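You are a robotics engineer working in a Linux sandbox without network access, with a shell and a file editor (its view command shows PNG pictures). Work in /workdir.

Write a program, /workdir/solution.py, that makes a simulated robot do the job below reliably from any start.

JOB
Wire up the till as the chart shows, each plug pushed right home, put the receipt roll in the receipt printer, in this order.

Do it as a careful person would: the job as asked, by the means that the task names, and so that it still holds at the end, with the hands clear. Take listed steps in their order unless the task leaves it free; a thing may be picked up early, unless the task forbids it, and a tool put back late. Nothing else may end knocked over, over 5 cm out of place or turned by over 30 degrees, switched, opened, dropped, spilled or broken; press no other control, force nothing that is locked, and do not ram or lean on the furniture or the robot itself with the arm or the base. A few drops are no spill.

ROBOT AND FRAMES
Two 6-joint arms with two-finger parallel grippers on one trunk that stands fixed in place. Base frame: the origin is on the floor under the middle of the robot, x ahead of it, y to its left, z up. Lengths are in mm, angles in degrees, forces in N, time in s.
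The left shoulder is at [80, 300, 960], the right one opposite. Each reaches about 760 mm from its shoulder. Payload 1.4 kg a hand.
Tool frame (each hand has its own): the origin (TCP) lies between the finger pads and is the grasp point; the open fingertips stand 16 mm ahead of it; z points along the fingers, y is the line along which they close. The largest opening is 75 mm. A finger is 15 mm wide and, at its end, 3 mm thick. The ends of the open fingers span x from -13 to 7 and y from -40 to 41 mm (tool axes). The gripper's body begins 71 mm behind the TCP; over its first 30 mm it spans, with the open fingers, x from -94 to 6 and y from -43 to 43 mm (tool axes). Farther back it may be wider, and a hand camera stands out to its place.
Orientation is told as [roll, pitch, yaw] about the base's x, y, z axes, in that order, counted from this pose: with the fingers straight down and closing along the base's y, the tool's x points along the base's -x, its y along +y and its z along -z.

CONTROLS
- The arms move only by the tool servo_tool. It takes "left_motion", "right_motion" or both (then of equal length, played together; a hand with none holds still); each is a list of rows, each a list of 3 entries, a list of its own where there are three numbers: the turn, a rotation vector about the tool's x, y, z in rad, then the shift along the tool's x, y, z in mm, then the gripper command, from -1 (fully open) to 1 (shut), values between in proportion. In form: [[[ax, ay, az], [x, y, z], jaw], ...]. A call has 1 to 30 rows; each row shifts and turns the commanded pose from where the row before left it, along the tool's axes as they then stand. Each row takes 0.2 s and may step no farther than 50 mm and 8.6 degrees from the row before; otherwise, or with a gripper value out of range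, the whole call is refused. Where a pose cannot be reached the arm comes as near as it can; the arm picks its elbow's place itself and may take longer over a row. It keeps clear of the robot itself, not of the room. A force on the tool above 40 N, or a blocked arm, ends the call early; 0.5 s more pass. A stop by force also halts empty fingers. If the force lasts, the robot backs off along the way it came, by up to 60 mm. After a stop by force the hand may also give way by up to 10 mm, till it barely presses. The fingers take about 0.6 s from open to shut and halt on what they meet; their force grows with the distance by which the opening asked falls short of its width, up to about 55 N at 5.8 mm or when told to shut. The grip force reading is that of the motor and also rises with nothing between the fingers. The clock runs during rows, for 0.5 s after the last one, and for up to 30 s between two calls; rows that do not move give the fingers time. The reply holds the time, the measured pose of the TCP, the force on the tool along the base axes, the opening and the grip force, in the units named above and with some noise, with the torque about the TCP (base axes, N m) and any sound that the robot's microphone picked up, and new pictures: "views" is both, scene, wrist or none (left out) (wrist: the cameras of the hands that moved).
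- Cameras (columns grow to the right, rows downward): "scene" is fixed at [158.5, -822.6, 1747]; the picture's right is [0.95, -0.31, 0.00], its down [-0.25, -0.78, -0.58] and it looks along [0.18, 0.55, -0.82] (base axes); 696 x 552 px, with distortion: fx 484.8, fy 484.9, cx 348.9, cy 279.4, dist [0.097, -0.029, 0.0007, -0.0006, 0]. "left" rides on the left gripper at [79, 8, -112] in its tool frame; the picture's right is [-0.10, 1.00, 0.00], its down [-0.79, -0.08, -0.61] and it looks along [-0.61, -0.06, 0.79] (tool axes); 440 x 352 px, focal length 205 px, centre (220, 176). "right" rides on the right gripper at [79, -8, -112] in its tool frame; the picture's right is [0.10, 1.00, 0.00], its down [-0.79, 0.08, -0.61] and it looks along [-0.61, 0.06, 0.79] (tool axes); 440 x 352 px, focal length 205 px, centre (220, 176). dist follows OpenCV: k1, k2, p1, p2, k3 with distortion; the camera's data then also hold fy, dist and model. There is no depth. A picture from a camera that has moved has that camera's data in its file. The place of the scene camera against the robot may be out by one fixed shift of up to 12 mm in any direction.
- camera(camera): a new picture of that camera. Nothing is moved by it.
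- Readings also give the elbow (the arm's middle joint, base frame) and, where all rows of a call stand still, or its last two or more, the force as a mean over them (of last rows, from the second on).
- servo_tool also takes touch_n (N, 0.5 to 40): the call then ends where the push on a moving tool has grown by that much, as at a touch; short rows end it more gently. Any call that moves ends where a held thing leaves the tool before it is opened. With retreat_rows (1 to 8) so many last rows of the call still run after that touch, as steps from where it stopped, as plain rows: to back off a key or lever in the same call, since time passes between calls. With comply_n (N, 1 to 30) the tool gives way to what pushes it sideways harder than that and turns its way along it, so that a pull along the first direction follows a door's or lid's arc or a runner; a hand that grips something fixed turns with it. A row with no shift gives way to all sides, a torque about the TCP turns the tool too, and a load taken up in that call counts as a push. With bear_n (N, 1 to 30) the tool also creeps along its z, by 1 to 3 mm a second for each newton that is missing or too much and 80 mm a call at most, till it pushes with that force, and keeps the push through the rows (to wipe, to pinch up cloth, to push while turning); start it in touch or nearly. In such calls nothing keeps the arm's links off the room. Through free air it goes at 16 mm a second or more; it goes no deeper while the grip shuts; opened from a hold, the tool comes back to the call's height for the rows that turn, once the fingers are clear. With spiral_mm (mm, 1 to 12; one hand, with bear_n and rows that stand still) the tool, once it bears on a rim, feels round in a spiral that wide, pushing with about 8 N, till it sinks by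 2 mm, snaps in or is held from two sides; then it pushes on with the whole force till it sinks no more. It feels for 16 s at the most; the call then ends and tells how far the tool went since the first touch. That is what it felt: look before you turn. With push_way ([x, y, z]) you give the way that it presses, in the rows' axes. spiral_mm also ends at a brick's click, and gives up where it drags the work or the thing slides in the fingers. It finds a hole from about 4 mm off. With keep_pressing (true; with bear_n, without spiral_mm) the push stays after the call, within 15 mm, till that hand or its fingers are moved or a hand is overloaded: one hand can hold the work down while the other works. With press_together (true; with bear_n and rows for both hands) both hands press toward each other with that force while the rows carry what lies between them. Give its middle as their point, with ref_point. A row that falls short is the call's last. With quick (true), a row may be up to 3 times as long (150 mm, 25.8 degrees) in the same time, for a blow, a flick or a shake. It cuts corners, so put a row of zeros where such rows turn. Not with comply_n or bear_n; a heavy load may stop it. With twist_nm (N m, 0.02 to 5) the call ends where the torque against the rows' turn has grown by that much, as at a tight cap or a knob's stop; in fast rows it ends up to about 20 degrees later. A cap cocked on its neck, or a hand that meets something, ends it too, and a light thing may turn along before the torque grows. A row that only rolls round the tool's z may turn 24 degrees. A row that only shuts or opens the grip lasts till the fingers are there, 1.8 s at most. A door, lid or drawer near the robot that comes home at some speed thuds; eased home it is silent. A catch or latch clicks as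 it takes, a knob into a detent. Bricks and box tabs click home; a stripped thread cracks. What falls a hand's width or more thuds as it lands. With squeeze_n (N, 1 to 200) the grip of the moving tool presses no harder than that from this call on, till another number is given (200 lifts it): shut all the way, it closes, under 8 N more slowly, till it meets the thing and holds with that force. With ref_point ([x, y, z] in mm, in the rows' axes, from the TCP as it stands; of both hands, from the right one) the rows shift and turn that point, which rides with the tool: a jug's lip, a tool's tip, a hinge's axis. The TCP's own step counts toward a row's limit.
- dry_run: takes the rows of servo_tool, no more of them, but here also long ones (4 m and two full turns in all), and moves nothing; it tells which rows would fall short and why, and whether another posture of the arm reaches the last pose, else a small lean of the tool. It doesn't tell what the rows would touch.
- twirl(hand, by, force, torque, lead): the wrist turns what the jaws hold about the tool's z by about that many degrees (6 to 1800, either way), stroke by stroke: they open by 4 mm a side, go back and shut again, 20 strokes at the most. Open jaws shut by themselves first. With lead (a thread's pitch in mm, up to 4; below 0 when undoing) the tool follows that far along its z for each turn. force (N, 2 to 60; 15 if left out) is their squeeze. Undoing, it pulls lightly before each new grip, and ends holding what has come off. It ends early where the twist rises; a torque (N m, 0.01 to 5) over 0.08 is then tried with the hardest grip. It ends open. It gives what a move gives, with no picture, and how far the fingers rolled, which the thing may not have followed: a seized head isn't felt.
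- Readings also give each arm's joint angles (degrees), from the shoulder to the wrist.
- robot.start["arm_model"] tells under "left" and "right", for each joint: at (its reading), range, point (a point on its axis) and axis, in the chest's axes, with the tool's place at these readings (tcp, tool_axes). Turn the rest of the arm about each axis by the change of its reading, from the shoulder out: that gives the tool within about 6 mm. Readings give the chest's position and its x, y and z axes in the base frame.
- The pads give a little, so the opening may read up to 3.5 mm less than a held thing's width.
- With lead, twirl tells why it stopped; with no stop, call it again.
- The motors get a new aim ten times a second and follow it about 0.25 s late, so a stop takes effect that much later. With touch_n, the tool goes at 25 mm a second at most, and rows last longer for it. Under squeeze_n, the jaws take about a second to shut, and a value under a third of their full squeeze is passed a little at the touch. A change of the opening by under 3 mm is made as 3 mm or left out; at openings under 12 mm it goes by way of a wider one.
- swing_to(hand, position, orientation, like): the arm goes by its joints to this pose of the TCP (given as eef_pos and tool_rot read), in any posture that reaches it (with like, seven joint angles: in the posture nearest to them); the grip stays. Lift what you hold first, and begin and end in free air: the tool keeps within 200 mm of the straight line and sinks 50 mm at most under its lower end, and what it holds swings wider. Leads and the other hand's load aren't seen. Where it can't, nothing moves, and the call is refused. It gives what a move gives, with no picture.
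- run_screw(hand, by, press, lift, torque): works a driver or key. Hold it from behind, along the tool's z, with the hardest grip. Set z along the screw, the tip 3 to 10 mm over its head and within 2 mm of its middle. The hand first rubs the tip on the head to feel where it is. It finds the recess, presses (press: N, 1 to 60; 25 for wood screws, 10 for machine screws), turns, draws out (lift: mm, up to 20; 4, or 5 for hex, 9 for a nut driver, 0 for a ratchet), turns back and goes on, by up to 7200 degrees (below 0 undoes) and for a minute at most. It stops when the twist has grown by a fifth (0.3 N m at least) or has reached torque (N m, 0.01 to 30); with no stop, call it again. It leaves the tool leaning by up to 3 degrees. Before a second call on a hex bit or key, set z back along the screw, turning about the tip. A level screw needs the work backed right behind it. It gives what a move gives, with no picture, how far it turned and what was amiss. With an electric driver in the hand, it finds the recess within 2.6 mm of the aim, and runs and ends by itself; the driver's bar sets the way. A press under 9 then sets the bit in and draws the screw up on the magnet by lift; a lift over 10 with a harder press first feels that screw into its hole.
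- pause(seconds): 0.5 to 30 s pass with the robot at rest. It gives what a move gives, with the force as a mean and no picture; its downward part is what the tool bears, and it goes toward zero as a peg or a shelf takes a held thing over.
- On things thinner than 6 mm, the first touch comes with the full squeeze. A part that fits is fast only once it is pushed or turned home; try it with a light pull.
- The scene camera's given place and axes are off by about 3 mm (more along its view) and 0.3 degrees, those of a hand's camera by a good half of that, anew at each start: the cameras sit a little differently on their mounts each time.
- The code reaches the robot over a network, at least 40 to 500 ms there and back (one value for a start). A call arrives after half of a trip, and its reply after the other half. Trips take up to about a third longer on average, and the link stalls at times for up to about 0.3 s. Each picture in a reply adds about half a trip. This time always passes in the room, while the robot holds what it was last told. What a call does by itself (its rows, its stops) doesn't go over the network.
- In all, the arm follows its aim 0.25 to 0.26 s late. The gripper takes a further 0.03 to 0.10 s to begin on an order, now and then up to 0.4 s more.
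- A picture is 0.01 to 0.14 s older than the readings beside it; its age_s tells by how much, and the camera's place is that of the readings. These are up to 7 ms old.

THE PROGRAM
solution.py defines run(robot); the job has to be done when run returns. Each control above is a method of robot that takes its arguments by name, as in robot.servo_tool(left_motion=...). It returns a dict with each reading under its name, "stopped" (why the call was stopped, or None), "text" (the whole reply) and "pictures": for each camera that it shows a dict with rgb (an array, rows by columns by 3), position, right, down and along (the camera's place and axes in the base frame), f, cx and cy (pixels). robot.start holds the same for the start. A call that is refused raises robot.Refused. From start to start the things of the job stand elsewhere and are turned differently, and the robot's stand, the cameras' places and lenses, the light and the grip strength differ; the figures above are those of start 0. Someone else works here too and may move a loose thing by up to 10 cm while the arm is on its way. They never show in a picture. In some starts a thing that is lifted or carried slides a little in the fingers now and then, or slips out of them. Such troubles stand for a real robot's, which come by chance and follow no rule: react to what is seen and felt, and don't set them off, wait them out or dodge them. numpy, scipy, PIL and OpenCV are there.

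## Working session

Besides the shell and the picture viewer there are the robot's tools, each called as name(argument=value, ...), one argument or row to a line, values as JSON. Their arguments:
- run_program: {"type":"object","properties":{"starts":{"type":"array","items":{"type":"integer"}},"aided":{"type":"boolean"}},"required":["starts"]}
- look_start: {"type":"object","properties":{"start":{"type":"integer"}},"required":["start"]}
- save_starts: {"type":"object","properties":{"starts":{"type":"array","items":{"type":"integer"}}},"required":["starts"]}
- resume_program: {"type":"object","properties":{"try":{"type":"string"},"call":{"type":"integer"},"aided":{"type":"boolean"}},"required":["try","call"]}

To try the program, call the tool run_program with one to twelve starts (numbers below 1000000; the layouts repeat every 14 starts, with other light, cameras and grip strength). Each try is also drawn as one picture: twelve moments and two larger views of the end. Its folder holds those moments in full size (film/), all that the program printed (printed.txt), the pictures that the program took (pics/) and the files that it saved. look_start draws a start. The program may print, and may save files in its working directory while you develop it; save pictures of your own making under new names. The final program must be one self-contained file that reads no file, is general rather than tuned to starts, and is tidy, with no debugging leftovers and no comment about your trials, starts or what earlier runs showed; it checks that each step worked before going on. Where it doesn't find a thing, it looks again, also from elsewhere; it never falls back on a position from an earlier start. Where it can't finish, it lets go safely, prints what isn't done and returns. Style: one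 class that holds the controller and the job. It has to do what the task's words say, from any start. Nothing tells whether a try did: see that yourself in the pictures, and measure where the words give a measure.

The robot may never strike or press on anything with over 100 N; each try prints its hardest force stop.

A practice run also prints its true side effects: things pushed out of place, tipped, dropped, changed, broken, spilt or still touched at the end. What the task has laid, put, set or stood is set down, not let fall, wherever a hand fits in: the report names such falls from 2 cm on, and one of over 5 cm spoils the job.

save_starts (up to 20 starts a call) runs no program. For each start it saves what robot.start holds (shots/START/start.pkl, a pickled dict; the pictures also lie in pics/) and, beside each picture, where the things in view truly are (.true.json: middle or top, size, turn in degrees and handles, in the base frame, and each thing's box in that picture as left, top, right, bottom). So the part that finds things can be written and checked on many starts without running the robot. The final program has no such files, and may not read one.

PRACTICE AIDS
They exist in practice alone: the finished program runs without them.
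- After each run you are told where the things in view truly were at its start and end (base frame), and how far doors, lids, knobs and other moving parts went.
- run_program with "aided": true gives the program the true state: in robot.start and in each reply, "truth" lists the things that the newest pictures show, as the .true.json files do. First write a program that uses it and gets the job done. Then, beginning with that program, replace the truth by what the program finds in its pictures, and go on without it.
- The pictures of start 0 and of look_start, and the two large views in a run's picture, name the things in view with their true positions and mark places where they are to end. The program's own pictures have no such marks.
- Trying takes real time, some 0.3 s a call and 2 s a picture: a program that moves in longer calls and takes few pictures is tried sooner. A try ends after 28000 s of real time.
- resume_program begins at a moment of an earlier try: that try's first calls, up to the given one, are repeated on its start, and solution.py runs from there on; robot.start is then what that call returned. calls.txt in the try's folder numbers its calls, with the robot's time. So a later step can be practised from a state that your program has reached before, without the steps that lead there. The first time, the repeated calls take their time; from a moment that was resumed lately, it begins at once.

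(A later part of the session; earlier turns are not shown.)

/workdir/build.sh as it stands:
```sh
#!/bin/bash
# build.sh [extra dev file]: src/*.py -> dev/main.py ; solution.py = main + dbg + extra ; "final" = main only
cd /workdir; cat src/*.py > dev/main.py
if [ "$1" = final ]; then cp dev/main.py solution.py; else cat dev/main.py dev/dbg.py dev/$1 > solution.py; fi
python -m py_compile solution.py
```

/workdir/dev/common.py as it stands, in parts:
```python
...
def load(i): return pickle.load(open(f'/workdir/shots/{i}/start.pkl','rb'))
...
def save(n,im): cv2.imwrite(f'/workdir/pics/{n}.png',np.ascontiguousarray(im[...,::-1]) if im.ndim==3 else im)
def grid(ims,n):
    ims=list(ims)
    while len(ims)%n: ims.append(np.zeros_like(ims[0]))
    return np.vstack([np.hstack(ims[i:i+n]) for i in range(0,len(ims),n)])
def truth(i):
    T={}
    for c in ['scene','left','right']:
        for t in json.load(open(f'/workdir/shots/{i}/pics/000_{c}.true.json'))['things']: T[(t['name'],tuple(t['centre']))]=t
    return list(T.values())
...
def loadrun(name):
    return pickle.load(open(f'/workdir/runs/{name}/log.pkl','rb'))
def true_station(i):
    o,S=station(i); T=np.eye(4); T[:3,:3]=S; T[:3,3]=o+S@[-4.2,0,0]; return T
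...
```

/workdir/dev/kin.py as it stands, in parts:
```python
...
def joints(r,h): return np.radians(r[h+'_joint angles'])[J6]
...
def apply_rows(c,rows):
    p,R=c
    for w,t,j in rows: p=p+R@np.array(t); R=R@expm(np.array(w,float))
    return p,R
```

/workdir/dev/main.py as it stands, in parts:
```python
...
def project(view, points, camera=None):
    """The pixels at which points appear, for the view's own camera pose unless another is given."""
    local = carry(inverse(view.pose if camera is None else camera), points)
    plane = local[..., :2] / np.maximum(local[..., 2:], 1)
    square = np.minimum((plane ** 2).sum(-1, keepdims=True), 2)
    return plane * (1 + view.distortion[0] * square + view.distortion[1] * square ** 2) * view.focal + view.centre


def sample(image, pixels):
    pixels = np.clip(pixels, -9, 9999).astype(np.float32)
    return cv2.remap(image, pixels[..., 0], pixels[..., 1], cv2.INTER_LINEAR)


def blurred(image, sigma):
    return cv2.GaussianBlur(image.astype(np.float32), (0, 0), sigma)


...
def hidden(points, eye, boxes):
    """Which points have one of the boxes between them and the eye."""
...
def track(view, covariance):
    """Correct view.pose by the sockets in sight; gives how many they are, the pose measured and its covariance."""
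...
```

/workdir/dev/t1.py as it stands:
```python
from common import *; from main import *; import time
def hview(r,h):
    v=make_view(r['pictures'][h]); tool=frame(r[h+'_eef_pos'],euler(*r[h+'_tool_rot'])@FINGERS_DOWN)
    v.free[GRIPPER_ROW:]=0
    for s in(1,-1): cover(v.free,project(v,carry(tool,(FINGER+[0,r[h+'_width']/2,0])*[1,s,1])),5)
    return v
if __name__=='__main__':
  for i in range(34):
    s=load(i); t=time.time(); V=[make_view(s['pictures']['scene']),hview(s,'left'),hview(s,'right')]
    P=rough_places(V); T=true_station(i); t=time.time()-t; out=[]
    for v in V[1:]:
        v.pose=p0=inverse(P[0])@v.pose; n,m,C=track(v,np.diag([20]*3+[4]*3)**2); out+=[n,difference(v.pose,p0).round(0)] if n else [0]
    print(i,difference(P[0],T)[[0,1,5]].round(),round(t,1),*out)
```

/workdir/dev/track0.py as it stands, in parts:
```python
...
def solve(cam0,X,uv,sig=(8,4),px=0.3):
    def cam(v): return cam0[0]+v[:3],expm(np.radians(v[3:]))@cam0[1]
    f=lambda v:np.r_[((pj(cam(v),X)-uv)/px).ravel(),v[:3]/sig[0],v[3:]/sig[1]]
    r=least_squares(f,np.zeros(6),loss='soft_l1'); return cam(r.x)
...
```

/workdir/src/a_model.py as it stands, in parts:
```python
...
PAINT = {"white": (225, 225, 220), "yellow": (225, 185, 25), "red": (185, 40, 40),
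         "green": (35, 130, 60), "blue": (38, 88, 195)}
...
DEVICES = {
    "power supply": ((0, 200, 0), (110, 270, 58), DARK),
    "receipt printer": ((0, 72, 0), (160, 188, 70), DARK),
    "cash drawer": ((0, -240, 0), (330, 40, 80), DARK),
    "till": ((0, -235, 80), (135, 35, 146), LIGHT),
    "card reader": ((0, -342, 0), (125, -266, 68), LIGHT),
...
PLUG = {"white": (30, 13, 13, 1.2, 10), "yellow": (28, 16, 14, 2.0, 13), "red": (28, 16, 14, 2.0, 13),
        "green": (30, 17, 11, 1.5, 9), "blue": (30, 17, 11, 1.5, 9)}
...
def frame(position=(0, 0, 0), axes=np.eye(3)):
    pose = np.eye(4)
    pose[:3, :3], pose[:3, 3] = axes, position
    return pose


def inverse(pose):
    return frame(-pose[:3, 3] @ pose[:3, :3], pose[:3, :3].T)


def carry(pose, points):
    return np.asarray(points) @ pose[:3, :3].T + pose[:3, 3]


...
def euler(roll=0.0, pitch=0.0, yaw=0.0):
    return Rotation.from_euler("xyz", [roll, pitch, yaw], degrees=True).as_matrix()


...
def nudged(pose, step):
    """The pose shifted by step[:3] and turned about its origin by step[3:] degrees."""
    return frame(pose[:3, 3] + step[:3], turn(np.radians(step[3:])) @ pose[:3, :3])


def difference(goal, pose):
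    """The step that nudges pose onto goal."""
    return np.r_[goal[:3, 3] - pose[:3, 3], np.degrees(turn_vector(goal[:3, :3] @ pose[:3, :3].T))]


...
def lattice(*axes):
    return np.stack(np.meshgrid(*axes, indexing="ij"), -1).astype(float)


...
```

run_program(
  starts=[8],
  aided=true,
)

```text
start 8: the program crashed; ended at 192 s after 138 calls; force stops 0; side effects: none; picture: runs/008_start8/film.png
truly, at the start (base frame, mm): white lead middle [306.0, 188.0, 743.0]; white plug middle [312.0, 15.0, 746.0], turned -178.0 degrees; white plug middle [301.0, 362.0, 746.0], turned 2.0 degrees; yellow lead middle [376.0, 136.0, 743.0]; yellow plug middle [365.0, -39.0, 747.0], turned 176.0 degrees; yellow plug middle [388.0, 311.0, 747.0], turned -4.0 degrees; red lead middle [458.0, -291.0, 743.0]; red plug middle [450.0, -116.0, 747.0], turned 3.0 degrees; red plug middle [467.0, -466.0, 747.0], turned -177.0 degrees; green lead middle [309.0, -271.0, 743.0]; green plug middle [299.0, -97.0, 745.0], turned 3.0 degrees; green plug middle [319.0, -444.0, 745.0], turned -177.0 degrees; blue lead middle [372.0, -287.0, 743.0]; blue plug middle [360.0, -114.0, 745.0], turned 4.0 degrees; blue plug middle [383.0, -460.0, 745.0], turned -176.0 degrees; receipt roll middle [450.0, 325.0, 769.0], turned 0.0 degrees
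truly, at the end (base frame, mm): white lead middle [306.0, 188.0, 743.0]; white plug middle [312.0, 15.0, 746.0], turned -178.0 degrees; white plug middle [301.0, 362.0, 746.0], turned 2.0 degrees; yellow lead middle [376.0, 136.0, 743.0]; yellow plug middle [365.0, -39.0, 747.0], turned 176.0 degrees; yellow plug middle [388.0, 311.0, 747.0], turned -4.0 degrees; red lead middle [458.0, -291.0, 743.0]; red plug middle [450.0, -116.0, 747.0], turned 3.0 degrees; red plug middle [467.0, -466.0, 747.0], turned -177.0 degrees; green lead middle [309.0, -271.0, 743.0]; green plug middle [299.0, -97.0, 745.0], turned 3.0 degrees; green plug middle [319.0, -444.0, 745.0], turned -177.0 degrees; blue lead middle [372.0, -287.0, 743.0]; blue plug middle [360.0, -114.0, 745.0], turned 4.0 degrees; blue plug middle [383.0, -460.0, 745.0], turned -176.0 degrees; receipt roll middle [450.0, 325.0, 769.0], turned 0.0 degrees
Traceback (most recent call last):
  File "solution.py", line 642, in run
    say('tilt',t,'z',round(p[2,3]),hand6(j.hand(a)),'cam z',(j.hand(a)@a.mount)[2,3].round(1),j.reply[a.name+'_force'],j.reply[a.name+'_moment'])
                                                                                              ~~~~~~~^^^^^^^^^^^^^^^^^
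KeyError: 'right_force'
```

```bash
cd /workdir; cut -c1-220 runs/008_start8/dbg.txt | head -120
```

```text
   2  True
   3  look right marks 8 hand [-129.4 -128.   166.2   -0.7  -29.3    0.9] corr [ 2.9 -1.  -0.4 -0.6  0.2  0.2]
   4  True [ 1.26 -0.27  0.   -0.14 -0.36  0.29]
   5  look right marks 7 hand [ -92.4 -129.5  110.3    0.3  -44.6   -0.4] corr [-1.2  0.2  0.3  0.   0.1  0.1]
  12  settle True [ 0.04  0.21  0.14 -0.05  0.04  0.12] [-0.11 -0.93 -0.59 -1.37 -0.75 -0.47 -0.12  1.03  0.52  0.3   0.33  0.24]
  13  look right marks 7 hand [ -89.5 -130.8  110.2    0.1  -45.1   -0.4] corr [ 0.6 -0.6  0.3  0.  -0.  -0.2]
  14  True [ 2.42 -3.55  2.07 -0.41 -0.46 -0.78]
  15  look right marks 7 hand [-103.1 -165.9   87.9    0.2  -39.4  -24.2] corr [-0.7  0.5 -0.1  0.   0.   0.2]
  19  settle True [-0.2  -0.05 -0.33 -0.01  0.12  0.06] [-0.12 -0.64 -0.43 -1.13 -0.62 -0.35  0.13  0.82  0.36  0.41  0.77  0.28]
  20  look right marks 6 hand [-100.2 -171.8   89.8    0.   -40.1  -25.3] corr [-0.4 -1.8 -0.5 -0.   0.  -0.2]
  21  True [ 2.03  3.82  0.25  0.24 -0.55  0.86]
  22  look right marks 4 hand [-101.7  -95.1   89.6   -0.   -39.3   24. ] corr [ 0.3 -1.3 -0.2 -0.1  0.1 -0.2]
  30  settle False [ 0.18  0.3   0.47  0.19 -0.06 -0.07] [ 0.16 -0.95 -0.81 -0.91 -0.45 -0.49  0.3   0.85  0.37  0.88  0.26  0.45]
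  31  look right marks 4 hand [-100.2  -90.    89.3   -0.1  -39.8   25.1] corr [-0.   0.3 -0.2  0.   0.1 -0. ]
  32  True [ 2.86 -3.69 -1.54 -0.36 -0.35 -1.  ]
  33  look right marks 5 hand [ -63.3 -124.9   61.8    0.5  -46.6    0.9] corr [-0.4  1.5  0.3 -0.   0.   0.3]
  41  settle False [-0.01  0.46  0.11  0.01 -0.07 -0.01] [-0.06 -0.55 -0.87 -0.46 -0.29 -0.35 -0.01  0.66  0.31  0.59  0.57  0.09]
  42  look right marks 5 hand [ -60.  -131.1   59.2   -0.1  -46.8   -0.1] corr [-0.  -0.6 -0.7 -0.   0.1 -0.1]
  43  True [-0.12  1.53  0.7   0.42 -0.21  0.55]
  44  look right marks 8 hand [-110.5 -332.3  119.6   16.6  -29.1   -9. ] corr [-0.6 -0.8  0.3 -0.1 -0.3 -0.2]
  51  settle True [ 0.1   0.07  0.28 -0.01 -0.11  0.01] [ 0.22 -0.56 -0.9  -1.04 -0.52 -0.33  0.23  0.8   0.33  0.23  0.35  0.68]
  52  look right marks 8 hand [-110.  -330.4  119.7   17.2  -28.9   -8.5] corr [ 0.1 -0.3 -0.1  0.  -0.1 -0. ]
  53  True [-1.12  0.2  -0.11 -0.54  0.33  0.39]
  54  look right marks 2 hand [-128.  -330.1  140.8    0.3  -10.8   29.5] corr [ 0.9  0.1  0.7  0.1 -0.2 -0.1]
  56  settle True [-0.22 -0.21  0.12 -0.06 -0.06 -0.12] [ 0.22 -0.56 -0.9  -1.04 -0.37 -0.52  0.6   0.7   0.33  0.39  0.71  0.68]
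  57  look right marks 2 hand [-129.7 -330.4  140.1   -0.    -9.9   30. ] corr [ 0.1 -0.6  0.2 -0.1 -0.  -0.1]
  57  err [-3.89 -1.4  -0.3  -0.01 -0.02  0.19] [-0.21 -0.38  0.53 -0.05  0.12 -0.59  0.01  0.01  0.3  -1.02  0.12  0.55  0.03  0.1  -0.01]
  65  look right marks 0 hand [-134.7 -330.    39.4   -0.2   -0.     0.1] corr [0. 0. 0. 0. 0. 0.]
  67  tilt 0 z 37 [-135.8 -330.6   37.9   -0.     0.3   -0.1] cam z 150.9 [-0.3, -0.7, 1.8] [0.01, 0.04, 0.03]
  69  tilt 0 z 34 [-135.5 -330.7   32.5   -0.1    0.1   -0.1] cam z 145.2 [0.8, 0.8, 1.9] [-0.02, 0.07, 0.03]
  70  tilt 0 z 31 [-136.4 -330.    31.1   -0.     0.4   -0. ] cam z 144.2 [-0.9, 0.6, 3.6] [0.02, 0.06, 0.05]
  71  tilt 0 z 28 [-136.  -329.5   28.8   -0.     0.4    0.1] cam z 141.9 [-1.7, 0.5, 2.8] [-0.01, 0.05, 0.01]
  73  tilt 0 z 25 [-133.9 -329.7   25.3   -0.1   -0.1    0.1] cam z 137.7 [0.2, -0.3, 2.9] [-0.02, 0.08, -0.01]
  75  tilt 0 z 22 [-134.7 -329.1   22.    -0.1   -0.2    0.2] cam z 134.3 [-0.1, 0.2, 2.4] [0.0, 0.11, 0.03]
  77  tilt 0 z 19 [-134.8 -329.6   17.9   -0.1   -0.     0.1] cam z 130.5 [0.6, -0.8, -1.2] [0.0, 0.05, 0.03]
  78  tilt 0 z 16 [-135.3 -329.8   16.4    0.    -0.1   -0. ] cam z 128.8 [2.0, -0.7, 5.1] [0.08, 0.05, -0.02]
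  80  tilt 0 z 13 [-135.2 -330.4   15.9    0.1    0.3   -0.1] cam z 128.9 [1.1, 0.2, 8.6] [-0.07, 0.17, 0.02]
  82  tilt 0 z 10 [-135.1 -330.1   16.    -0.     0.3   -0. ] cam z 128.9 [1.1, -0.7, 12.6] [0.05, 0.14, -0.01]
  83  look right marks 0 hand [-135.1 -330.1   16.    -0.     0.3   -0. ] corr [0. 0. 0. 0. 0. 0.]
  92  look right marks 2 hand [-137.  -329.1   37.     0.1  -24.2    0. ] corr [ 0.6  0.7 -0.6  0.1 -0.   0.1]
  94  tilt 25 z 37 [-134.1 -330.3   37.2    0.1  -25.2   -0.1] cam z 105.8 [0.4, 0.5, 1.6] [-0.01, -0.11, -0.03]
  96  tilt 25 z 34 [-134.  -330.3   35.1    0.1  -25.2   -0.1] cam z 103.6 [-0.1, 0.3, 3.3] [-0.02, 0.08, -0.05]
  98  tilt 25 z 31 [-136.8 -329.4   28.6    0.1  -24.8   -0. ] cam z 98.0 [-0.8, 0.8, 3.6] [0.02, 0.11, -0.01]
  99  tilt 25 z 28 [-135.9 -329.5   28.5    0.1  -24.9   -0. ] cam z 97.7 [-3.3, 0.5, 3.4] [0.01, 0.12, -0.05]
 101  tilt 25 z 25 [-134.3 -329.7   24.8    0.1  -25.2    0. ] cam z 93.4 [-2.0, 0.1, 2.4] [0.01, -0.02, 0.0]
 102  tilt 25 z 22 [-134.8 -329.7   22.7    0.1  -25.    -0. ] cam z 91.7 [0.2, 0.9, 3.5] [0.0, 0.13, 0.02]
 104  tilt 25 z 19 [-134.2 -329.7   19.2    0.1  -25.1   -0. ] cam z 88.0 [0.4, -0.2, 4.7] [0.03, 0.11, 0.02]
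 105  tilt 25 z 16 [-136.3 -329.5   16.2    0.2  -24.5   -0. ] cam z 86.3 [-2.6, 0.2, 6.4] [0.0, 0.09, -0.01]
 107  tilt 25 z 13 [-136.2 -329.5   15.7    0.2  -24.6   -0. ] cam z 85.6 [-3.3, 0.1, 18.0] [0.01, 0.18, 0.0]
 109  tilt 25 z 10 [-135.8 -329.8   15.7    0.   -24.8   -0. ] cam z 85.2 [-6.3, -0.4, 26.1] [0.01, 0.22, 0.0]
 110  look right marks 1 hand [-134.5 -330.5   16.7   -0.   -25.    -0.1] corr [ 1.4 -0.7  0.9 -0.1 -0.3 -0.1]
 115  look right marks 2 hand [-135.6 -330.9   40.8    0.1  -47.1  -90.1] corr [ 0.  -0.3 -0.2 -0.  -0.2 -0.1]
 117  tilt 47 z 38 [-133.3 -329.7   36.9    0.1  -47.   -90.1] cam z 56.5 [-4.4, -2.0, 1.8] [-0.04, 0.05, -0.02]
 119  tilt 47 z 35 [-136.3 -330.3   34.2   -0.4  -47.1  -89.7] cam z 53.6 [-3.9, -2.3, 1.8] [0.01, -0.07, 0.05]
 121  tilt 47 z 32 [-135.1 -329.5   31.     0.3  -47.   -90.1] cam z 50.6 [-3.4, -3.2, 1.4] [-0.05, 0.02, 0.01]
 123  tilt 47 z 29 [-136.1 -330.2   28.2   -0.4  -47.1  -89.7] cam z 47.6 [-4.9, -2.8, 2.5] [-0.08, 0.01, 0.03]
 125  tilt 47 z 26 [-135.4 -329.6   25.9   -0.   -47.   -89.9] cam z 45.4 [-3.7, -3.2, 2.0] [-0.06, 0.1, 0.03]
 127  tilt 47 z 23 [-134.9 -330.5   22.2    0.1  -47.   -90.2] cam z 41.7 [-3.7, -1.2, 1.9] [-0.04, -0.12, 0.0]
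 128  tilt 47 z 20 [-134.  -329.8   20.5    0.4  -47.   -90.3] cam z 40.1 [-3.8, -1.2, 3.4] [-0.03, 0.04, 0.02]
 129  tilt 47 z 17 [-136.4 -330.2   16.8   -0.2  -47.1  -89.9] cam z 36.3 [0.1, 0.0, 1.6] [-0.04, 0.06, -0.03]
 131  tilt 47 z 14 [-135.3 -330.    16.    -0.6  -47.1  -89.6] cam z 35.4 [-6.2, -1.2, 7.3] [0.11, -0.04, -0.06]
 133  tilt 47 z 11 [-136.3 -331.    15.4   -0.7  -47.8  -89.1] cam z 33.1 [0.2, 2.9, 11.2] [0.03, 0.03, -0.11]
 135  tilt 47 z 8 [-135.9 -331.2   14.9   -0.5  -47.9  -89.2] cam z 32.4 [-2.7, 4.3, 16.1] [0.0, 0.05, -0.07]
 136  look right marks 1 hand [-134.3 -330.2   15.9   -0.1  -47.9  -89.4] corr [ 1.6  1.   0.9 -0.  -0.3  0.2]
 138  look right marks 2 hand [-134.6 -330.8   69.6    0.5  -47.5  -90.2] corr [-0.   0.8 -0.6 -0.1  0.1  0.3]
```

```bash
cd /workdir/dev; cat > gaps.py <<'E'
from common import *; from kin import *; import sys
L=loadrun(sys.argv[1]); h=sys.argv[2]; a,b=map(int,sys.argv[3:5]); s=L[0][2]; K=Kin(s,h); q=joints(s,h); c=K.fk(q); cq=q; n=0
for name,k,r in L[1:]:
    if name=='view': continue
    n+=1
    if h+'_motion' not in k: 
        if a<=n<b and h+'_joint angles' in r: print(n,name,np.degrees(joints(r,h)-q))
        continue
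    c=apply_rows(c,k[h+'_motion']); q2=joints(r,h)
    if r['stopped']: c=K.fk(q2)
    c2,_=K.ik(*c,q2)
    if a<=n<b: print(n,len(k[h+'_motion']),' | '.join('%6.2f %6.2f %5.2f'%t for t in zip(*np.degrees([c2-cq,q2-q,c2-q2]))))
    q,cq=q2,c2
E
echo "per joint: d_aim d_q gap"; python gaps.py 008_start8 right 4 52
```

```text
per joint: d_aim d_q gap
4 6  -0.15   0.00 -0.37 |   7.91   5.40  1.01 |  15.89  15.70  0.92 | -36.28 -35.60 -1.40 |   6.91   7.10  0.64 |  -5.20  -3.80 -1.14
6 4  -0.19  -0.10 -0.46 |   0.31   0.20  1.12 |   0.03   0.10  0.84 |  -0.82  -1.00 -1.22 |   0.05   0.10  0.59 |  -0.60  -0.90 -0.85
7 4  -0.09  -0.30 -0.26 |   0.11   0.20  1.03 |  -1.66  -0.10 -0.72 |   2.12   0.60  0.30 |  -1.28  -0.30 -0.39 |   1.75   0.50  0.41
8 4   0.74   0.40  0.09 |  -2.06  -0.10 -0.93 |   1.46   0.00  0.74 |  -1.76   0.00 -1.45 |   1.13   0.10  0.64 |  -1.33  -0.10 -0.82
9 4  -0.50  -0.30 -0.11 |  -0.00   0.00 -0.93 |   0.03   0.10  0.67 |  -0.42  -0.50 -1.37 |   0.14   0.00  0.79 |  -0.10  -0.50 -0.43
10 4   0.29   0.30 -0.12 |  -0.00   0.00 -0.93 |  -1.35  -0.10 -0.59 |   1.71   0.00  0.34 |   0.14   0.60  0.33 |   1.17   0.30  0.44
11 4  -0.19  -0.20 -0.11 |   0.00   0.00 -0.93 |   1.18   0.00  0.59 |   0.08   0.00  0.42 |  -1.12  -0.10 -0.69 |   0.10   0.30  0.24
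12 4  -0.00   0.00 -0.11 |  -0.00   0.00 -0.93 |   0.03   0.10  0.52 |   0.08   0.00  0.51 |  -0.36  -0.30 -0.75 |  -0.80  -0.10 -0.47
14 8  -2.39  -2.00 -0.49 |   5.97   4.30  0.75 |  -5.53  -4.30 -0.70 |  14.86  14.90  0.47 |  10.12   8.40  0.97 |  24.18  23.40  0.32
16 4  -0.53  -0.90 -0.12 |  -1.59   0.00 -0.84 |  -0.31  -0.40 -0.62 |   0.24   0.30  0.41 |   0.72   0.60  1.09 |   0.14   0.00  0.46
17 4   0.39   0.20  0.08 |  -0.06  -0.10 -0.80 |   1.15   0.10  0.43 |  -1.64  -0.10 -1.13 |   0.12   0.20  1.01 |   0.14   0.20  0.40
18 4   0.18   0.10  0.15 |   1.72   0.10  0.82 |  -0.97  -0.10 -0.43 |   1.51   0.00  0.39 |  -1.73  -0.10 -0.62 |  -0.86  -0.10 -0.35
19 4   0.08   0.10  0.13 |  -1.56  -0.10 -0.64 |   0.89   0.10  0.36 |   0.04   0.00  0.42 |   1.49   0.10  0.77 |   0.74   0.10  0.28
21 12   2.81   2.60  0.34 |   1.96   0.20  1.12 |   1.42   2.40 -0.62 | -18.60 -16.40 -1.77 | -28.01 -26.40 -0.84 | -42.64 -41.50 -0.86
23 4   0.39   0.40  0.33 |   0.43   0.70  0.85 |  -0.26   0.00 -0.89 |  -0.92  -1.30 -1.39 |  -0.37  -0.50 -0.71 |  -0.58  -0.80 -0.64
24 4  -0.44  -0.20  0.09 |  -1.66  -0.10 -0.71 |  -0.26  -0.10 -1.05 |   2.12   0.00  0.73 |   1.50   0.10  0.69 |   1.10   0.00  0.46
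25 4   0.38   0.20  0.27 |  -0.17   0.00 -0.88 |  -0.16  -0.20 -1.01 |   0.38   0.20  0.92 |   0.04   0.20  0.53 |   0.22   0.10  0.58
26 4  -0.21  -0.10  0.16 |  -0.17  -0.10 -0.95 |   1.35   0.00  0.34 |   0.18   0.50  0.60 |  -1.29  -0.20 -0.57 |   0.12   0.10  0.61
27 4   0.15   0.00  0.31 |  -0.07   0.00 -1.02 |   0.04   0.00  0.38 |  -2.10  -0.10 -1.40 |   1.05   0.10  0.38 |   0.02   0.00  0.63
28 4   0.08   0.10  0.29 |  -0.07   0.00 -1.10 |   0.04   0.00  0.42 |  -0.21  -0.70 -0.91 |  -0.93  -0.10 -0.45 |   0.02   0.20  0.45
29 4  -0.18   0.00  0.12 |  -0.07   0.00 -1.17 |   0.04   0.10  0.37 |   1.91   0.00  1.00 |   0.81   0.10  0.26 |  -1.17  -0.10 -0.62
30 4  -0.02   0.00  0.10 |  -0.07   0.00 -1.24 |  -1.28  -0.10 -0.81 |   0.49   0.60  0.88 |  -0.71   0.00 -0.44 |  -0.08  -0.20 -0.49
32 8  -2.82  -2.50 -0.22 |  10.54   8.00  1.30 |   1.55   1.60 -0.86 | -14.72 -12.60 -1.24 |  17.16  15.70  1.02 |  16.53  15.50  0.54
34 4  -0.53  -0.30 -0.45 |   0.61   0.60  1.31 |  -0.10   0.00 -0.96 |  -0.55  -1.10 -0.69 |   0.89   1.10  0.81 |   0.26   0.20  0.59
35 4  -0.22  -0.10 -0.57 |   0.01   0.00  1.32 |  -0.11  -0.10 -0.97 |   1.99   0.30  1.00 |  -1.40  -0.10 -0.49 |   0.05   0.40  0.25
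36 4  -0.12  -0.30 -0.40 |   0.01   0.20  1.13 |   0.00   0.00 -0.97 |   0.25   0.30  0.95 |  -0.11   0.00 -0.60 |  -1.01  -0.10 -0.67
37 4   0.83   0.30  0.13 |  -2.13  -0.20 -0.80 |  -0.00  -0.10 -0.87 |  -1.58  -0.10 -0.54 |  -0.11  -0.10 -0.62 |  -0.25  -0.30 -0.61
38 4  -0.59  -0.30 -0.16 |   1.77   0.10  0.88 |   1.27   0.10  0.31 |   1.39   0.10  0.75 |  -0.01  -0.20 -0.43 |   0.88   0.10  0.16
39 4   0.45   0.30 -0.01 |  -1.64  -0.10 -0.67 |  -0.00   0.00  0.31 |  -1.26   0.00 -0.51 |   1.30   0.30  0.57 |  -0.73  -0.10 -0.47
40 4  -0.24  -0.10 -0.15 |   1.42   0.10  0.66 |   0.00   0.00  0.31 |  -0.05  -0.10 -0.46 |  -1.05  -0.10 -0.38 |   0.66   0.10  0.09
41 4  -0.02  -0.10 -0.06 |  -1.31  -0.10 -0.55 |   0.00   0.00  0.31 |   1.15   0.10  0.59 |  -0.01  -0.10 -0.29 |  -0.54  -0.10 -0.35
43 11 -45.82 -45.80 -0.08 | -18.17 -19.20  0.47 |  -2.11  -1.10 -0.71 |  35.78  35.80  0.57 | -42.43 -41.80 -0.92 | -28.38 -28.10 -0.63
45 4   0.19   0.00  0.10 |   0.40   0.00  0.87 |  -0.48   0.00 -1.18 |   0.53   0.10  1.00 |  -0.73  -0.70 -0.95 |  -0.40  -0.30 -0.73
46 4   0.11   0.10  0.11 |   0.32   0.20  0.99 |  -0.44  -0.50 -1.13 |   0.43   0.40  1.03 |  -0.03   0.00 -0.97 |  -0.10   0.00 -0.83
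47 4   0.00   0.00  0.11 |   0.11   0.30  0.80 |   1.44   0.00  0.32 |   0.03   0.70  0.36 |  -0.03  -0.30 -0.70 |  -0.10  -0.60 -0.33
48 4  -0.00  -0.10  0.21 |  -1.46  -0.10 -0.56 |   0.05   0.00  0.37 |  -1.42   0.00 -1.06 |   1.46   0.00  0.76 |   0.90   0.10  0.48
49 4   0.11   0.20  0.12 |  -0.08   0.00 -0.64 |   0.05   0.10  0.33 |  -0.67  -0.70 -1.04 |   0.28   0.60  0.44 |   0.40   0.30  0.58
50 4  -0.10  -0.20  0.22 |  -0.09   0.00 -0.73 |  -1.33  -0.10 -0.90 |   1.37   0.10  0.23 |  -1.36  -0.40 -0.52 |   0.10   0.00  0.68
51 4   0.10   0.10  0.23 |  -0.08   0.00 -0.81 |   1.23   0.00  0.33 |  -1.19   0.00 -0.95 |   0.97   0.10  0.35 |   0.10   0.10  0.68
```

```bash
cd /workdir/dev; cat > t2.py <<'E'
from t1 import *
print(load(0)['pictures']['left']['right'],load(0)['pictures']['left']['position'])
S={}
for i in range(34):
    s=load(i); T=true_station(i)
    for h in('left','right'):
        v=hview(s,h); v.pose=inverse(T)@v.pose
        g=project(v,lattice(np.r_[-200:-30:8],np.r_[-560:420:8],[0])[:,:,0]); ok=sample(v.free,g)>.99
        if ok.sum()<200: continue
        lg=np.log(blurred(v.image,.8)+4); tab=np.median(sample(lg,g)[ok],0); S.setdefault('table',[]).append([tab[0]-tab[1],tab[2]-tab[1],tab[1]])
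        for t in json.load(open(f'/workdir/shots/{i}/pics/000_{h}.true.json'))['things']:
            if 'plug' in t['name'] or 'roll' in t['name']:
                l,a,r,b=t['box']; x,y=int((l+r)/2),int((a+b)/2)
                if 15<x<425 and 10<y<200 and v.free[y,x] and r-l>20:
                    d=np.median(lg[y-1:y+2,x-2:x+3].reshape(-1,3),0)-tab; S.setdefault(t['name'],[]).append([d[0]-d[1],d[2]-d[1],d[1]])
for k,v in S.items(): print(k,len(v),*[np.percentile(np.array(v)[:,j],[3,15,50,85,97]) for j in range(3)])
E
OMP_NUM_THREADS=1 python t2.py; python - <<'E'
from common import *
L=loadrun('008_start8'); V=[l for l in L if l[0]=='view']; print(V[0][2].keys(), V[0][2]['text'])
P=[v[2]['pictures']['right']['rgb'][60:260,120:320] for v in V if v[1]['n'] in (83,110,136)]
save('z',cv2.resize(np.clip(grid(P,3)*1.8,0,255).astype(np.uint8),None,fx=2,fy=2,interpolation=cv2.INTER_CUBIC))
E
```

```text
[ 0.11  0.99 -0.01] [ 317.9  311.  1001.3]
dict_keys(['stopped', 'text', 'taken', 'truth', 'pictures']) takenTraceback (most recent call last):
  File "/workdir/dev/t2.py", line 13, in <module>
    l,a,r,b=t['box']; x,y=int((l+r)/2),int((a+b)/2)
            ~^^^^^^^
KeyError: 'box'
```

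```bash
cd /workdir/dev; python - <<'E'
from common import *
print(json.load(open('/workdir/shots/8/pics/000_left.true.json'))['things'][1:3])
print(load(0)['pictures']['left']['right'].tolist(),load(0)['pictures']['left']['position'].tolist())
L=loadrun('008_start8'); V=[l for l in L if l[0]=='view']; print({k:v for k,v in V[0][2]['pictures']['right'].items() if k!='rgb'})
E
```

```text
[{'name': 'white plug', 'centre': [312.0, 15.0, 746.0], 'size': [13.0, 13.0, 52.0], 'yaw': -178.0, 'tilt': 90, 'foot_top_z': [740.0, 753.0]}, {'name': 'white plug', 'centre': [301.0, 362.0, 746.0], 'size': [13.0, 13.0, 52.0], 'yaw': 2.0, 'tilt': 90, 'foot_top_z': [740.0, 753.0]}]
[0.1054, 0.9943, -0.014] [317.9, 311.0, 1001.3]
{'position': array([ 239.9, -134.8,  966.1]), 'right': array([-0.09,  0.99, -0.05]), 'down': array([0.39, 0.08, 0.92]), 'along': array([ 0.92,  0.06, -0.39]), 'f': 205.0, 'cx': 220.0, 'cy': 176.0, 'age_s': 0.019}
```

View /workdir/pics/z.png

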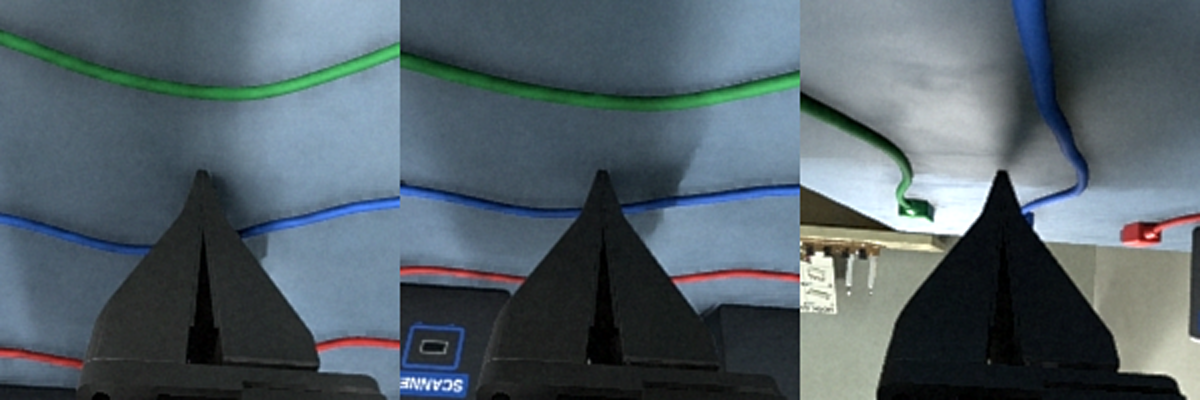

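```bash
cd /workdir/dev; python - <<'E'
import json
d=json.load(open('/workdir/shots/8/pics/000_left.true.json')); print(d.keys(), {k:str(v)[:400] for k,v in d.items() if k!='things'})
E
```

```text
dict_keys(['time_s', 'things']) {'time_s': '0.0'}
```

```bash
cd /workdir/src && cat > d_plugs.py <<'E'
# ---------------------------------------------------------------- plugs in pictures

# How each paint differs from the table in log(red / green) and log(blue / green).
HUE = {"yellow": (0.43, -2.0), "red": (1.7, -0.22), "green": (-0.95, -0.95), "blue": (-0.55, 0.55)}
# Weights of red, green and blue that make a plug stand out from the table, the fingers and the devices.
TINT = {"white": (1, 0, -0.65), "yellow": (0.3, 0.7, -1), "red": (1, -0.9, -0.1),
        "green": (-0.6, 1, -0.5), "blue": (-1, -0.6, 1)}
TABLE_GRID = lattice(np.r_[-270:70:1.5], np.r_[-700:500:1.5], [7])[:, :, 0]


def plug_corners(colour):
    length, width, height, _, nose = PLUG[colour]
    ends = [-length / 2 - 6, length / 2 + nose]
    return lattice(ends, [-width / 2, width / 2], [-height / 2, height / 2]).reshape(-1, 3)


def table_maps(view):
    """Over TABLE_GRID: where the view shows the table's top, and how much of each paint lies there."""
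    pixels = project(view, TABLE_GRID)
    shown = (sample(view.free, pixels) > 0.99) & (carry(inverse(view.pose), TABLE_GRID)[..., 2] > 60)
    boxes = [(np.subtract(low, 3), np.add(high, 3)) for low, high, _ in DEVICES.values()]
    shown[shown] = ~hidden(TABLE_GRID[shown], view.pose[:3, 3], boxes)
    if shown.sum() < 500:
        return shown, {colour: np.zeros(shown.shape, np.float32) for colour in PAINT}
    log = np.log(blurred(view.image, 0.6) + 4)
    hue = log[..., ::2] - log[..., 1:2]
    seen = sample(hue, pixels)[shown]
    hue -= np.median(seen[seen[:, 1] >= min(np.percentile(seen[:, 1], 70), 0.05)], 0)
    paints = {}
    for colour, way in HUE.items():
        along, across = hue @ way / np.dot(way, way), hue @ [way[1], -way[0]] / np.dot(way, way)
        paints[colour] = np.clip(4 * along - 1, 0, 1) * np.clip(4 - 7 * abs(across) / np.maximum(along, 0.1), 0, 1)
    around = np.log(cv2.medianBlur(view.image[..., 0].astype(np.uint8), 61) + 4.0)
    paints["white"] = (np.clip(4 * (log[..., 0] - around) - 0.8, 0, 1)
                       * np.clip(3.2 - 8 * np.linalg.norm(hue - [0.22, -0.22], axis=2), 0, 1))
    return shown, {colour: sample(paint.astype(np.float32), pixels) * shown for colour, paint in paints.items()}


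def grid_cells(points):
    """The points as pixels of a map over TABLE_GRID."""
    return (points[..., 1::-1] - TABLE_GRID[0, 0, 1::-1]) / 1.5


def plug_blobs(paint, colour):
    """Rough poses of the plugs in a map of one paint."""
    length, width, height, _, _ = PLUG[colour]
    thick = blurred(paint, 2.7)
    peaks = (thick == cv2.dilate(thick, np.ones((15, 15)))) & (thick > 0.55)
    parts = [(lattice(np.r_[-12:13:4], [-4, 0, 4], [0]), 1.0), (lattice([-19, -22, -25], [0], [0]), 0.4),
             (lattice(np.r_[-24:25:8], [-width / 2 - 7, width / 2 + 7], [0]), -1.0),
             (lattice([-23, 23], [-6, 6], [0]), -0.4), (lattice([23, 29, 33], [0], [0]), -0.3)]
    points = np.vstack([part.reshape(-1, 3) for part, _ in parts])
    weights = np.concatenate([np.full(part[..., 0].size, weight / part[..., 0].size) for part, weight in parts])
    yaws = np.r_[0:360:10]
    turned = np.array([points @ euler(yaw=yaw).T for yaw in yaws])
    found = []
    for peak in TABLE_GRID[peaks][np.argsort(-thick[peaks])[:10]]:
        centres = (peak + lattice(np.r_[-8:9:2], np.r_[-8:9:2], [0])).reshape(-1, 3)
        cells = grid_cells(centres[:, None, None] + turned).reshape(-1, len(points), 2)
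        scores = (sample(paint, cells) @ weights).reshape(len(centres), -1)
        i, j = np.unravel_index(scores.argmax(), scores.shape)
        if scores[i, j] > 0.6 and all(np.linalg.norm(centres[i] - pose[:3, 3]) > 12 for pose in found):
            found.append(frame((*centres[i, :2], height / 2), euler(yaw=yaws[j])))
    return found


def plug_outline(view, pose, colour):
    """Points of a plug's core, the picture's directions from them to its outline, and how far out that lies."""
    length, width, height, radius, _ = PLUG[colour]
    corners = lattice(*[[-1, 1]] * 3).reshape(-1, 3) * (np.array([length, width, height]) / 2 - radius)
    pixels = project(view, carry(pose, corners)).astype(np.float32)
    hull = cv2.convexHull(pixels, returnPoints=False).ravel()
    scale = view.focal[0] / max(carry(inverse(view.pose), pose[:3, 3])[2], 30)
    sleeve, girths = lattice(-length / 2 - np.r_[0:12.1:1.5], [0], [0]).reshape(-1, 3), np.linspace(4.0, 3.0, 9)
    sleeve_pixels = project(view, carry(pose, sleeve))
    outline = []

    def square_to(way):
        return np.array([way[1], -way[0]]) / max(np.linalg.norm(way), 1e-6)

    for a, b in zip(hull, np.roll(hull, -1)):
        out = square_to(pixels[b] - pixels[a])
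        out *= np.sign(out @ (pixels[a] - pixels.mean(0)))
        count = int(np.linalg.norm(pixels[b] - pixels[a]) / 1.5)
        for share in (np.arange(count) + 0.5) / max(count, 1):
            edge = pixels[a] + share * (pixels[b] - pixels[a]) + out * radius * scale
            if (np.linalg.norm(edge - sleeve_pixels, axis=1) > girths * scale + 1.5).all():
                outline.append([*(corners[a] + share * (corners[b] - corners[a])), *out, radius])
    for point, pixel, girth in zip(sleeve[1:-1], sleeve_pixels[1:-1], girths[1:-1]):
        for out in np.outer((1, -1), square_to(sleeve_pixels[-1] - sleeve_pixels[0])):
            if cv2.pointPolygonTest(pixels[hull], tuple(pixel + out * girth * scale), True) < -2 - radius * scale:
                outline.append([*point, *out, girth])
    points, outs, radii = np.split(np.reshape(outline, (-1, 6)), [3, 5], axis=1)
    return points, outs, radii[:, 0]


def fit_plug(view, guess, colour, spread, reaches=(5, 3, 2, 1.5)):
    """Lay a plug's outline on the picture; gives its pose and the share of the outline that fits.

    spread tells how far off the guess may be along and about the plug's own axes."""
    signal = blurred(view.image @ np.float32(TINT[colour]), 0.6)
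    step, trust, share = np.zeros(6), np.diag(np.array(spread, float) ** -2), 0.0

    def posed(change):
        return guess @ nudged(np.eye(4), change)

    for reach in reaches:
        points, outs, radii = plug_outline(view, posed(step), colour)
        if len(points) < 12:
            return guess, 0.0

        def outline(change):
            placed = carry(posed(change), points)
            depth = np.maximum(carry(inverse(view.pose), placed)[:, 2], 30)
            return project(view, placed) + outs * (radii * view.focal[0] / depth)[:, None]

        offsets = np.arange(-reach - 2.5, reach + 2.51, 0.5)
        lines = outline(step)[:, None] + offsets[:, None] * outs[:, None]
        profile, each = sample(signal, lines), np.arange(len(points))
        fall = profile[:, 2:-6] - profile[:, 6:-2]
        edginess = fall * np.clip(1 - np.maximum(profile[:, 8:], 0) / np.maximum(profile[:, :-8], 1), 0, 1)
        at = edginess[:, 1:-1].argmax(1) + 1
        for _ in range(2):
            at = np.clip(at + np.argmax([fall[each, at + k] for k in (-1, 0, 1)], 0) - 1, 1, fall.shape[1] - 2)
        a, b, c = (fall[each, at + k] for k in (-1, 0, 1))
        exact = np.clip(0.5 * (a - c) / np.minimum(a - 2 * b + c, -1e-6), -1, 1)
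        edges = lines[each, at + 4] + outs * 0.5 * exact[:, None]
        found = ((sample(view.free, lines).min(1) > 0.5)
                 & (edginess[each, at] > max(3, 0.25 * np.percentile(edginess.max(1), 70))))
        for _ in range(4):
            miss = ((edges - outline(step)) * outs).sum(1)
            slope = np.transpose([((edges - outline(step + e / 100)) * outs).sum(1) - miss for e in np.eye(6)]) * 100
            weighted = slope.T * found / (1 + (miss / (0.3 * reach)) ** 2) / 0.8 ** 2
            step = step - np.linalg.solve(weighted @ slope + trust, weighted @ miss + trust @ step)
        share = np.mean(found & (abs(miss) < 1.0))
    return posed(step), share


def spot_plugs(view, paints):
    """The plugs that lie on the table in a view, as (how well seen, colour, pose)."""
    found = []
    for colour, paint in paints.items():
        for guess in plug_blobs(paint, colour):
            pose, share = fit_plug(view, guess, colour, (5, 5, 1.5, 1, 1, 10))
            if share > 0.5:
                found.append((share, colour, pose))
    return found


E
cd ..; ./build.sh exp.py; cd dev; cat > t3.py <<'E'
from t1 import *
def tplugs(i,things=None):
    T=inverse(true_station(i)); out=[]
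    for t in things or truth(i%14):
        if t['name'].endswith('plug'):
            c=t['name'].split()[0]; p=T@frame(t['centre'],euler(yaw=t['yaw']+90))@frame((-(PLUG[c][4]-12)/2,0,0)); out.append((c,p))
    return out
if __name__=='__main__':
  ims=[]; st=[]; tt=0
  for i in range(34):
    s=load(i); T=true_station(i); tp=tplugs(i)
    for h in('left','right'):
        v=hview(s,h); v.pose=inverse(T)@v.pose; track(v,np.diag([8]*3+[3]*3)**2); t=time.time()
        shown,paints=table_maps(v); F=spot_plugs(v,paints); tt+=time.time()-t; im=v.image.astype(np.uint8).copy(); bad=[]; hit=set()
        for sh,c,p in F:
            d,k=min((np.linalg.norm((p-q)[:2,3]),k) for k,(cc,q) in enumerate(tp) if cc==c); e=difference(p,tp[k][1])
            if d>35 or abs(e[5])>12: bad.append(('false',c,round(sh,2),p[:2,3].round(),e[[0,1,5]].round()))
            else: st.append(sh)
            hit.add(k); u=project(v,carry(p,np.array([[0,0,0],[30,0,0.]]))).astype(int); cv2.arrowedLine(im,tuple(u[0]),tuple(u[1]),(255,0,255),1)
        for k,(c,q) in enumerate(tp):
            if k not in hit and sample(shown.astype(np.float32),grid_cells(carry(q,lattice([-35,0,35],[-22,0,22],[0])[:,:,0]))).min()>.9: bad.append(('miss',c,q[:2,3].round()))
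        if bad: print(i,h,*bad); ims.append(im[:236])
  print(len(st),np.percentile(st,[5,25,50]),tt/68); save('z',grid(ims[:12],3))
E
OMP_NUM_THREADS=1 python t3.py
```

```text
3 left ('false', 'white', np.float64(0.54), array([-16., 299.]), array([ 85.,  69., -67.]))
5 right ('false', 'red', np.float64(0.74), array([-129., -147.]), array([-33., -12.,   5.]))
9 right ('false', 'green', np.float64(1.0), array([-177., -379.]), array([-28.,  32.,   5.]))
13 left ('false', 'white', np.float64(0.56), array([-20., 348.]), array([144., -34., -80.]))
15 right ('false', 'blue', np.float64(0.52), array([ -41., -445.]), array([  2., 118.,  16.]))
17 left ('miss', 'white', array([-101.,  230.]))
17 right ('miss', 'white', array([ -92., -113.]))
21 right ('miss', 'red', array([ -68., -149.]))
23 right ('false', 'green', np.float64(1.0), array([-175., -376.]), array([-26.,  34.,   1.]))
24 right ('false', 'yellow', np.float64(0.79), array([-27.,  58.]), array([33., 17., -3.]))
27 left ('false', 'white', np.float64(0.51), array([-17., 294.]), array([147., -88., -77.]))
31 right ('miss', 'white', array([ -92., -113.]))
224 [0.57 0.81 0.94] 0.27390823294134703
```

View /workdir/pics/z.png

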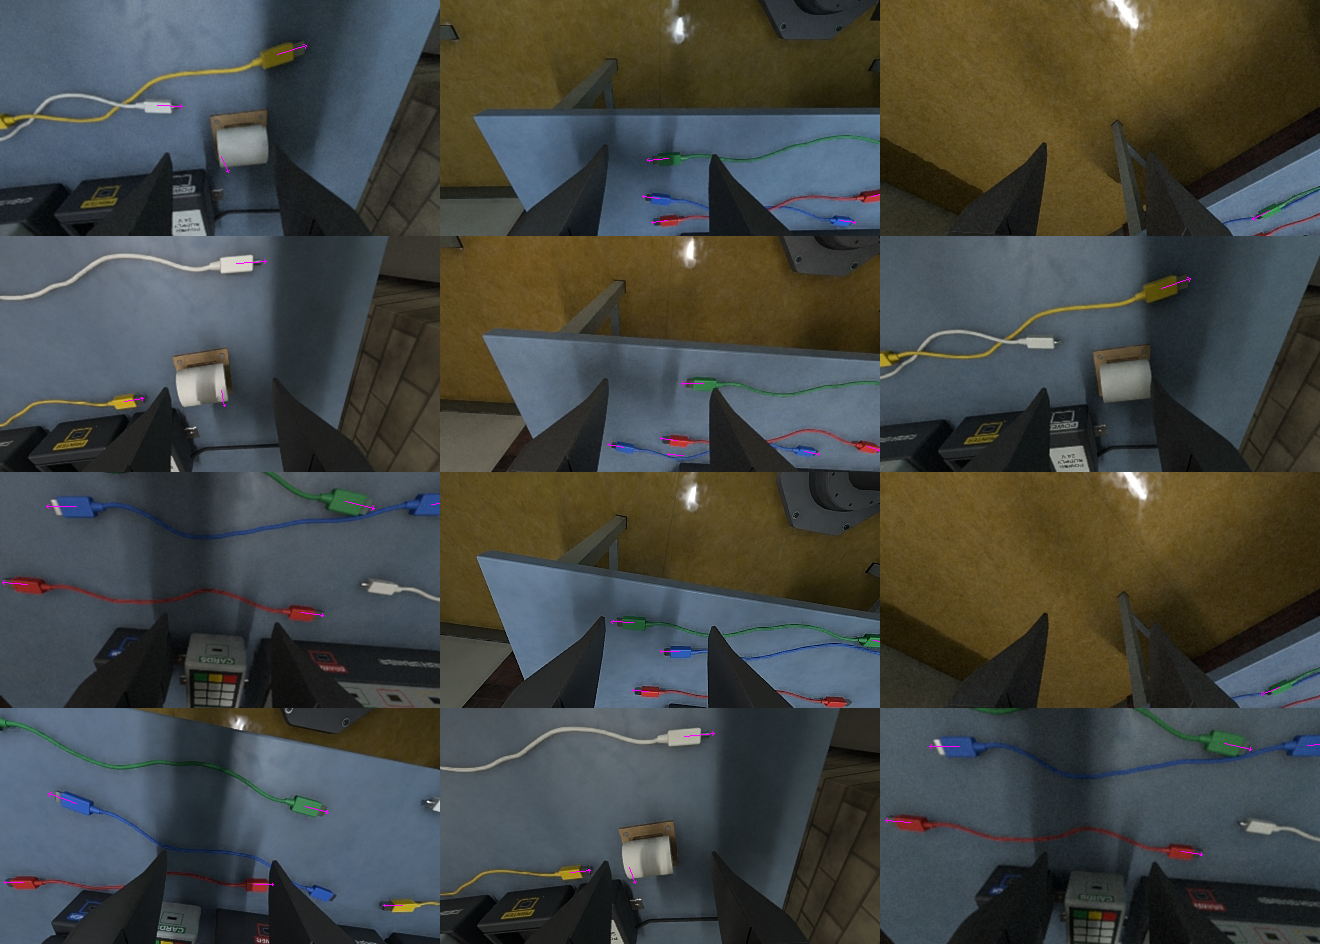

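```bash
cd /workdir/dev; cat > t4.py <<'E'
from t3 import *
ims=[]
for i,h in ((17,'left'),(17,'right'),(31,'right'),(13,'left')):
    s=load(i); T=true_station(i); v=hview(s,h); v.pose=inverse(T)@v.pose; track(v,np.diag([8]*3+[3]*3)**2)
    shown,paints=table_maps(v); B=plug_blobs(paints['white'],'white')
    print(i,h,[(g[:2,3],fit_plug(v,g,'white',(5,5,1.5,1,1,10))[1]) for g in B], np.median(v.image[60:100,100:300].reshape(-1,3),0))
    ims.append((paints['white']*200+shown*50).astype(np.uint8))
save('z',grid(ims,1))
E
OMP_NUM_THREADS=1 python t4.py
```

```text
17 left [(array([ -8.5, 306.5]), np.float64(0.36585365853658536)), (array([-44.5, 351.5]), np.float64(0.2564102564102564)), (array([ -8. , 340.5]), np.float64(0.2926829268292683)), (array([-97.5, 228. ]), np.float64(0.4791666666666667))] [80. 92. 98.]
17 right [(array([ -90. , -110.5]), np.float64(0.34782608695652173))] [64. 73. 83.]
31 right [(array([ -97.5, -108.5]), np.float64(0.4444444444444444))] [60. 71. 81.]
13 left [(array([-42.5, 302.5]), np.float64(0.3157894736842105)), (array([-12.5, 293. ]), np.float64(0.22857142857142856)), (array([-20.5, 347. ]), np.float64(0.5588235294117647)), (array([-165.,  380.]), np.float64(0.9824561403508771))] [100. 113. 127.]
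```

```bash
cd /workdir/src && python - <<'E'
s=open('d_plugs.py').read()
s=s.replace('''TINT = {"white": (1, 0, -0.65), "yellow": (0.3, 0.7, -1), "red": (1, -0.9, -0.1),
        "green": (-0.6, 1, -0.5), "blue": (-1, -0.6, 1)}''','''TINT = {"yellow": (0.3, 0.7, -1), "red": (1, -0.9, -0.1), "green": (-0.6, 1, -0.5), "blue": (-1, -0.6, 1)}''')
s=s.replace('''def table_maps(view):''','''def red_level(view):
    """How red the surroundings of each pixel are; white things are redder than that."""
    return cv2.medianBlur(view.image[..., 0].astype(np.uint8), 101).astype(np.float32)


def table_maps(view):''')
s=s.replace('''    around = np.log(cv2.medianBlur(view.image[..., 0].astype(np.uint8), 61) + 4.0)
    paints["white"] = (np.clip(4 * (log[..., 0] - around) - 0.8, 0, 1)
                       * np.clip(3.2 - 8 * np.linalg.norm(hue - [0.22, -0.22], axis=2), 0, 1))''','''    paints["white"] = (np.clip(4 * (log[..., 0] - np.log(red_level(view) + 4)) - 0.6, 0, 1)
                       * np.clip(3 - 11 * np.linalg.norm(hue - [0.19, -0.17], axis=2), 0, 1))''')
s=s.replace('''    signal = blurred(view.image @ np.float32(TINT[colour]), 0.6)
''','''    signal = blurred(view.image @ TINT[colour] if colour in TINT else view.image[..., 0] - red_level(view), 0.6)
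''')
s=s.replace('''        for guess in plug_blobs(paint, colour):
''','''        if colour == "white":
            paint = paint * (cv2.dilate(blurred(paint, 8), np.ones((35, 35))) < 0.55)
        for guess in plug_blobs(paint, colour):
''')
open('d_plugs.py','w').write(s)
E
cd ..; ./build.sh exp.py; cd dev; OMP_NUM_THREADS=1 python t3.py
```

```text
3 right ('miss', 'white', array([ -92., -113.]))
5 right ('false', 'red', np.float64(0.74), array([-129., -147.]), array([-33., -12.,   5.]))
6 right ('false', 'white', np.float64(0.57), array([-80., -54.]), array([-18.,   6.,  13.]))
9 right ('false', 'green', np.float64(1.0), array([-177., -379.]), array([-28.,  32.,   5.]))
15 right ('false', 'blue', np.float64(0.52), array([ -41., -445.]), array([  2., 118.,  16.]))
17 left ('miss', 'white', array([-101.,  230.]))
17 right ('miss', 'white', array([ -92., -113.]))
20 left ('miss', 'white', array([-102.,  287.]))
20 right ('miss', 'white', array([-62., -60.]))
21 right ('miss', 'red', array([ -68., -149.]))
23 right ('false', 'green', np.float64(1.0), array([-175., -376.]), array([-26.,  34.,   1.]))
24 right ('false', 'yellow', np.float64(0.79), array([-27.,  58.]), array([33., 17., -3.]))
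26 left ('false', 'white', np.float64(0.62), array([ 47., 280.]), array([225., -44.,  77.]))
31 right ('miss', 'white', array([ -92., -113.]))
220 [0.57 0.82 0.94] 0.26517734808080334
```

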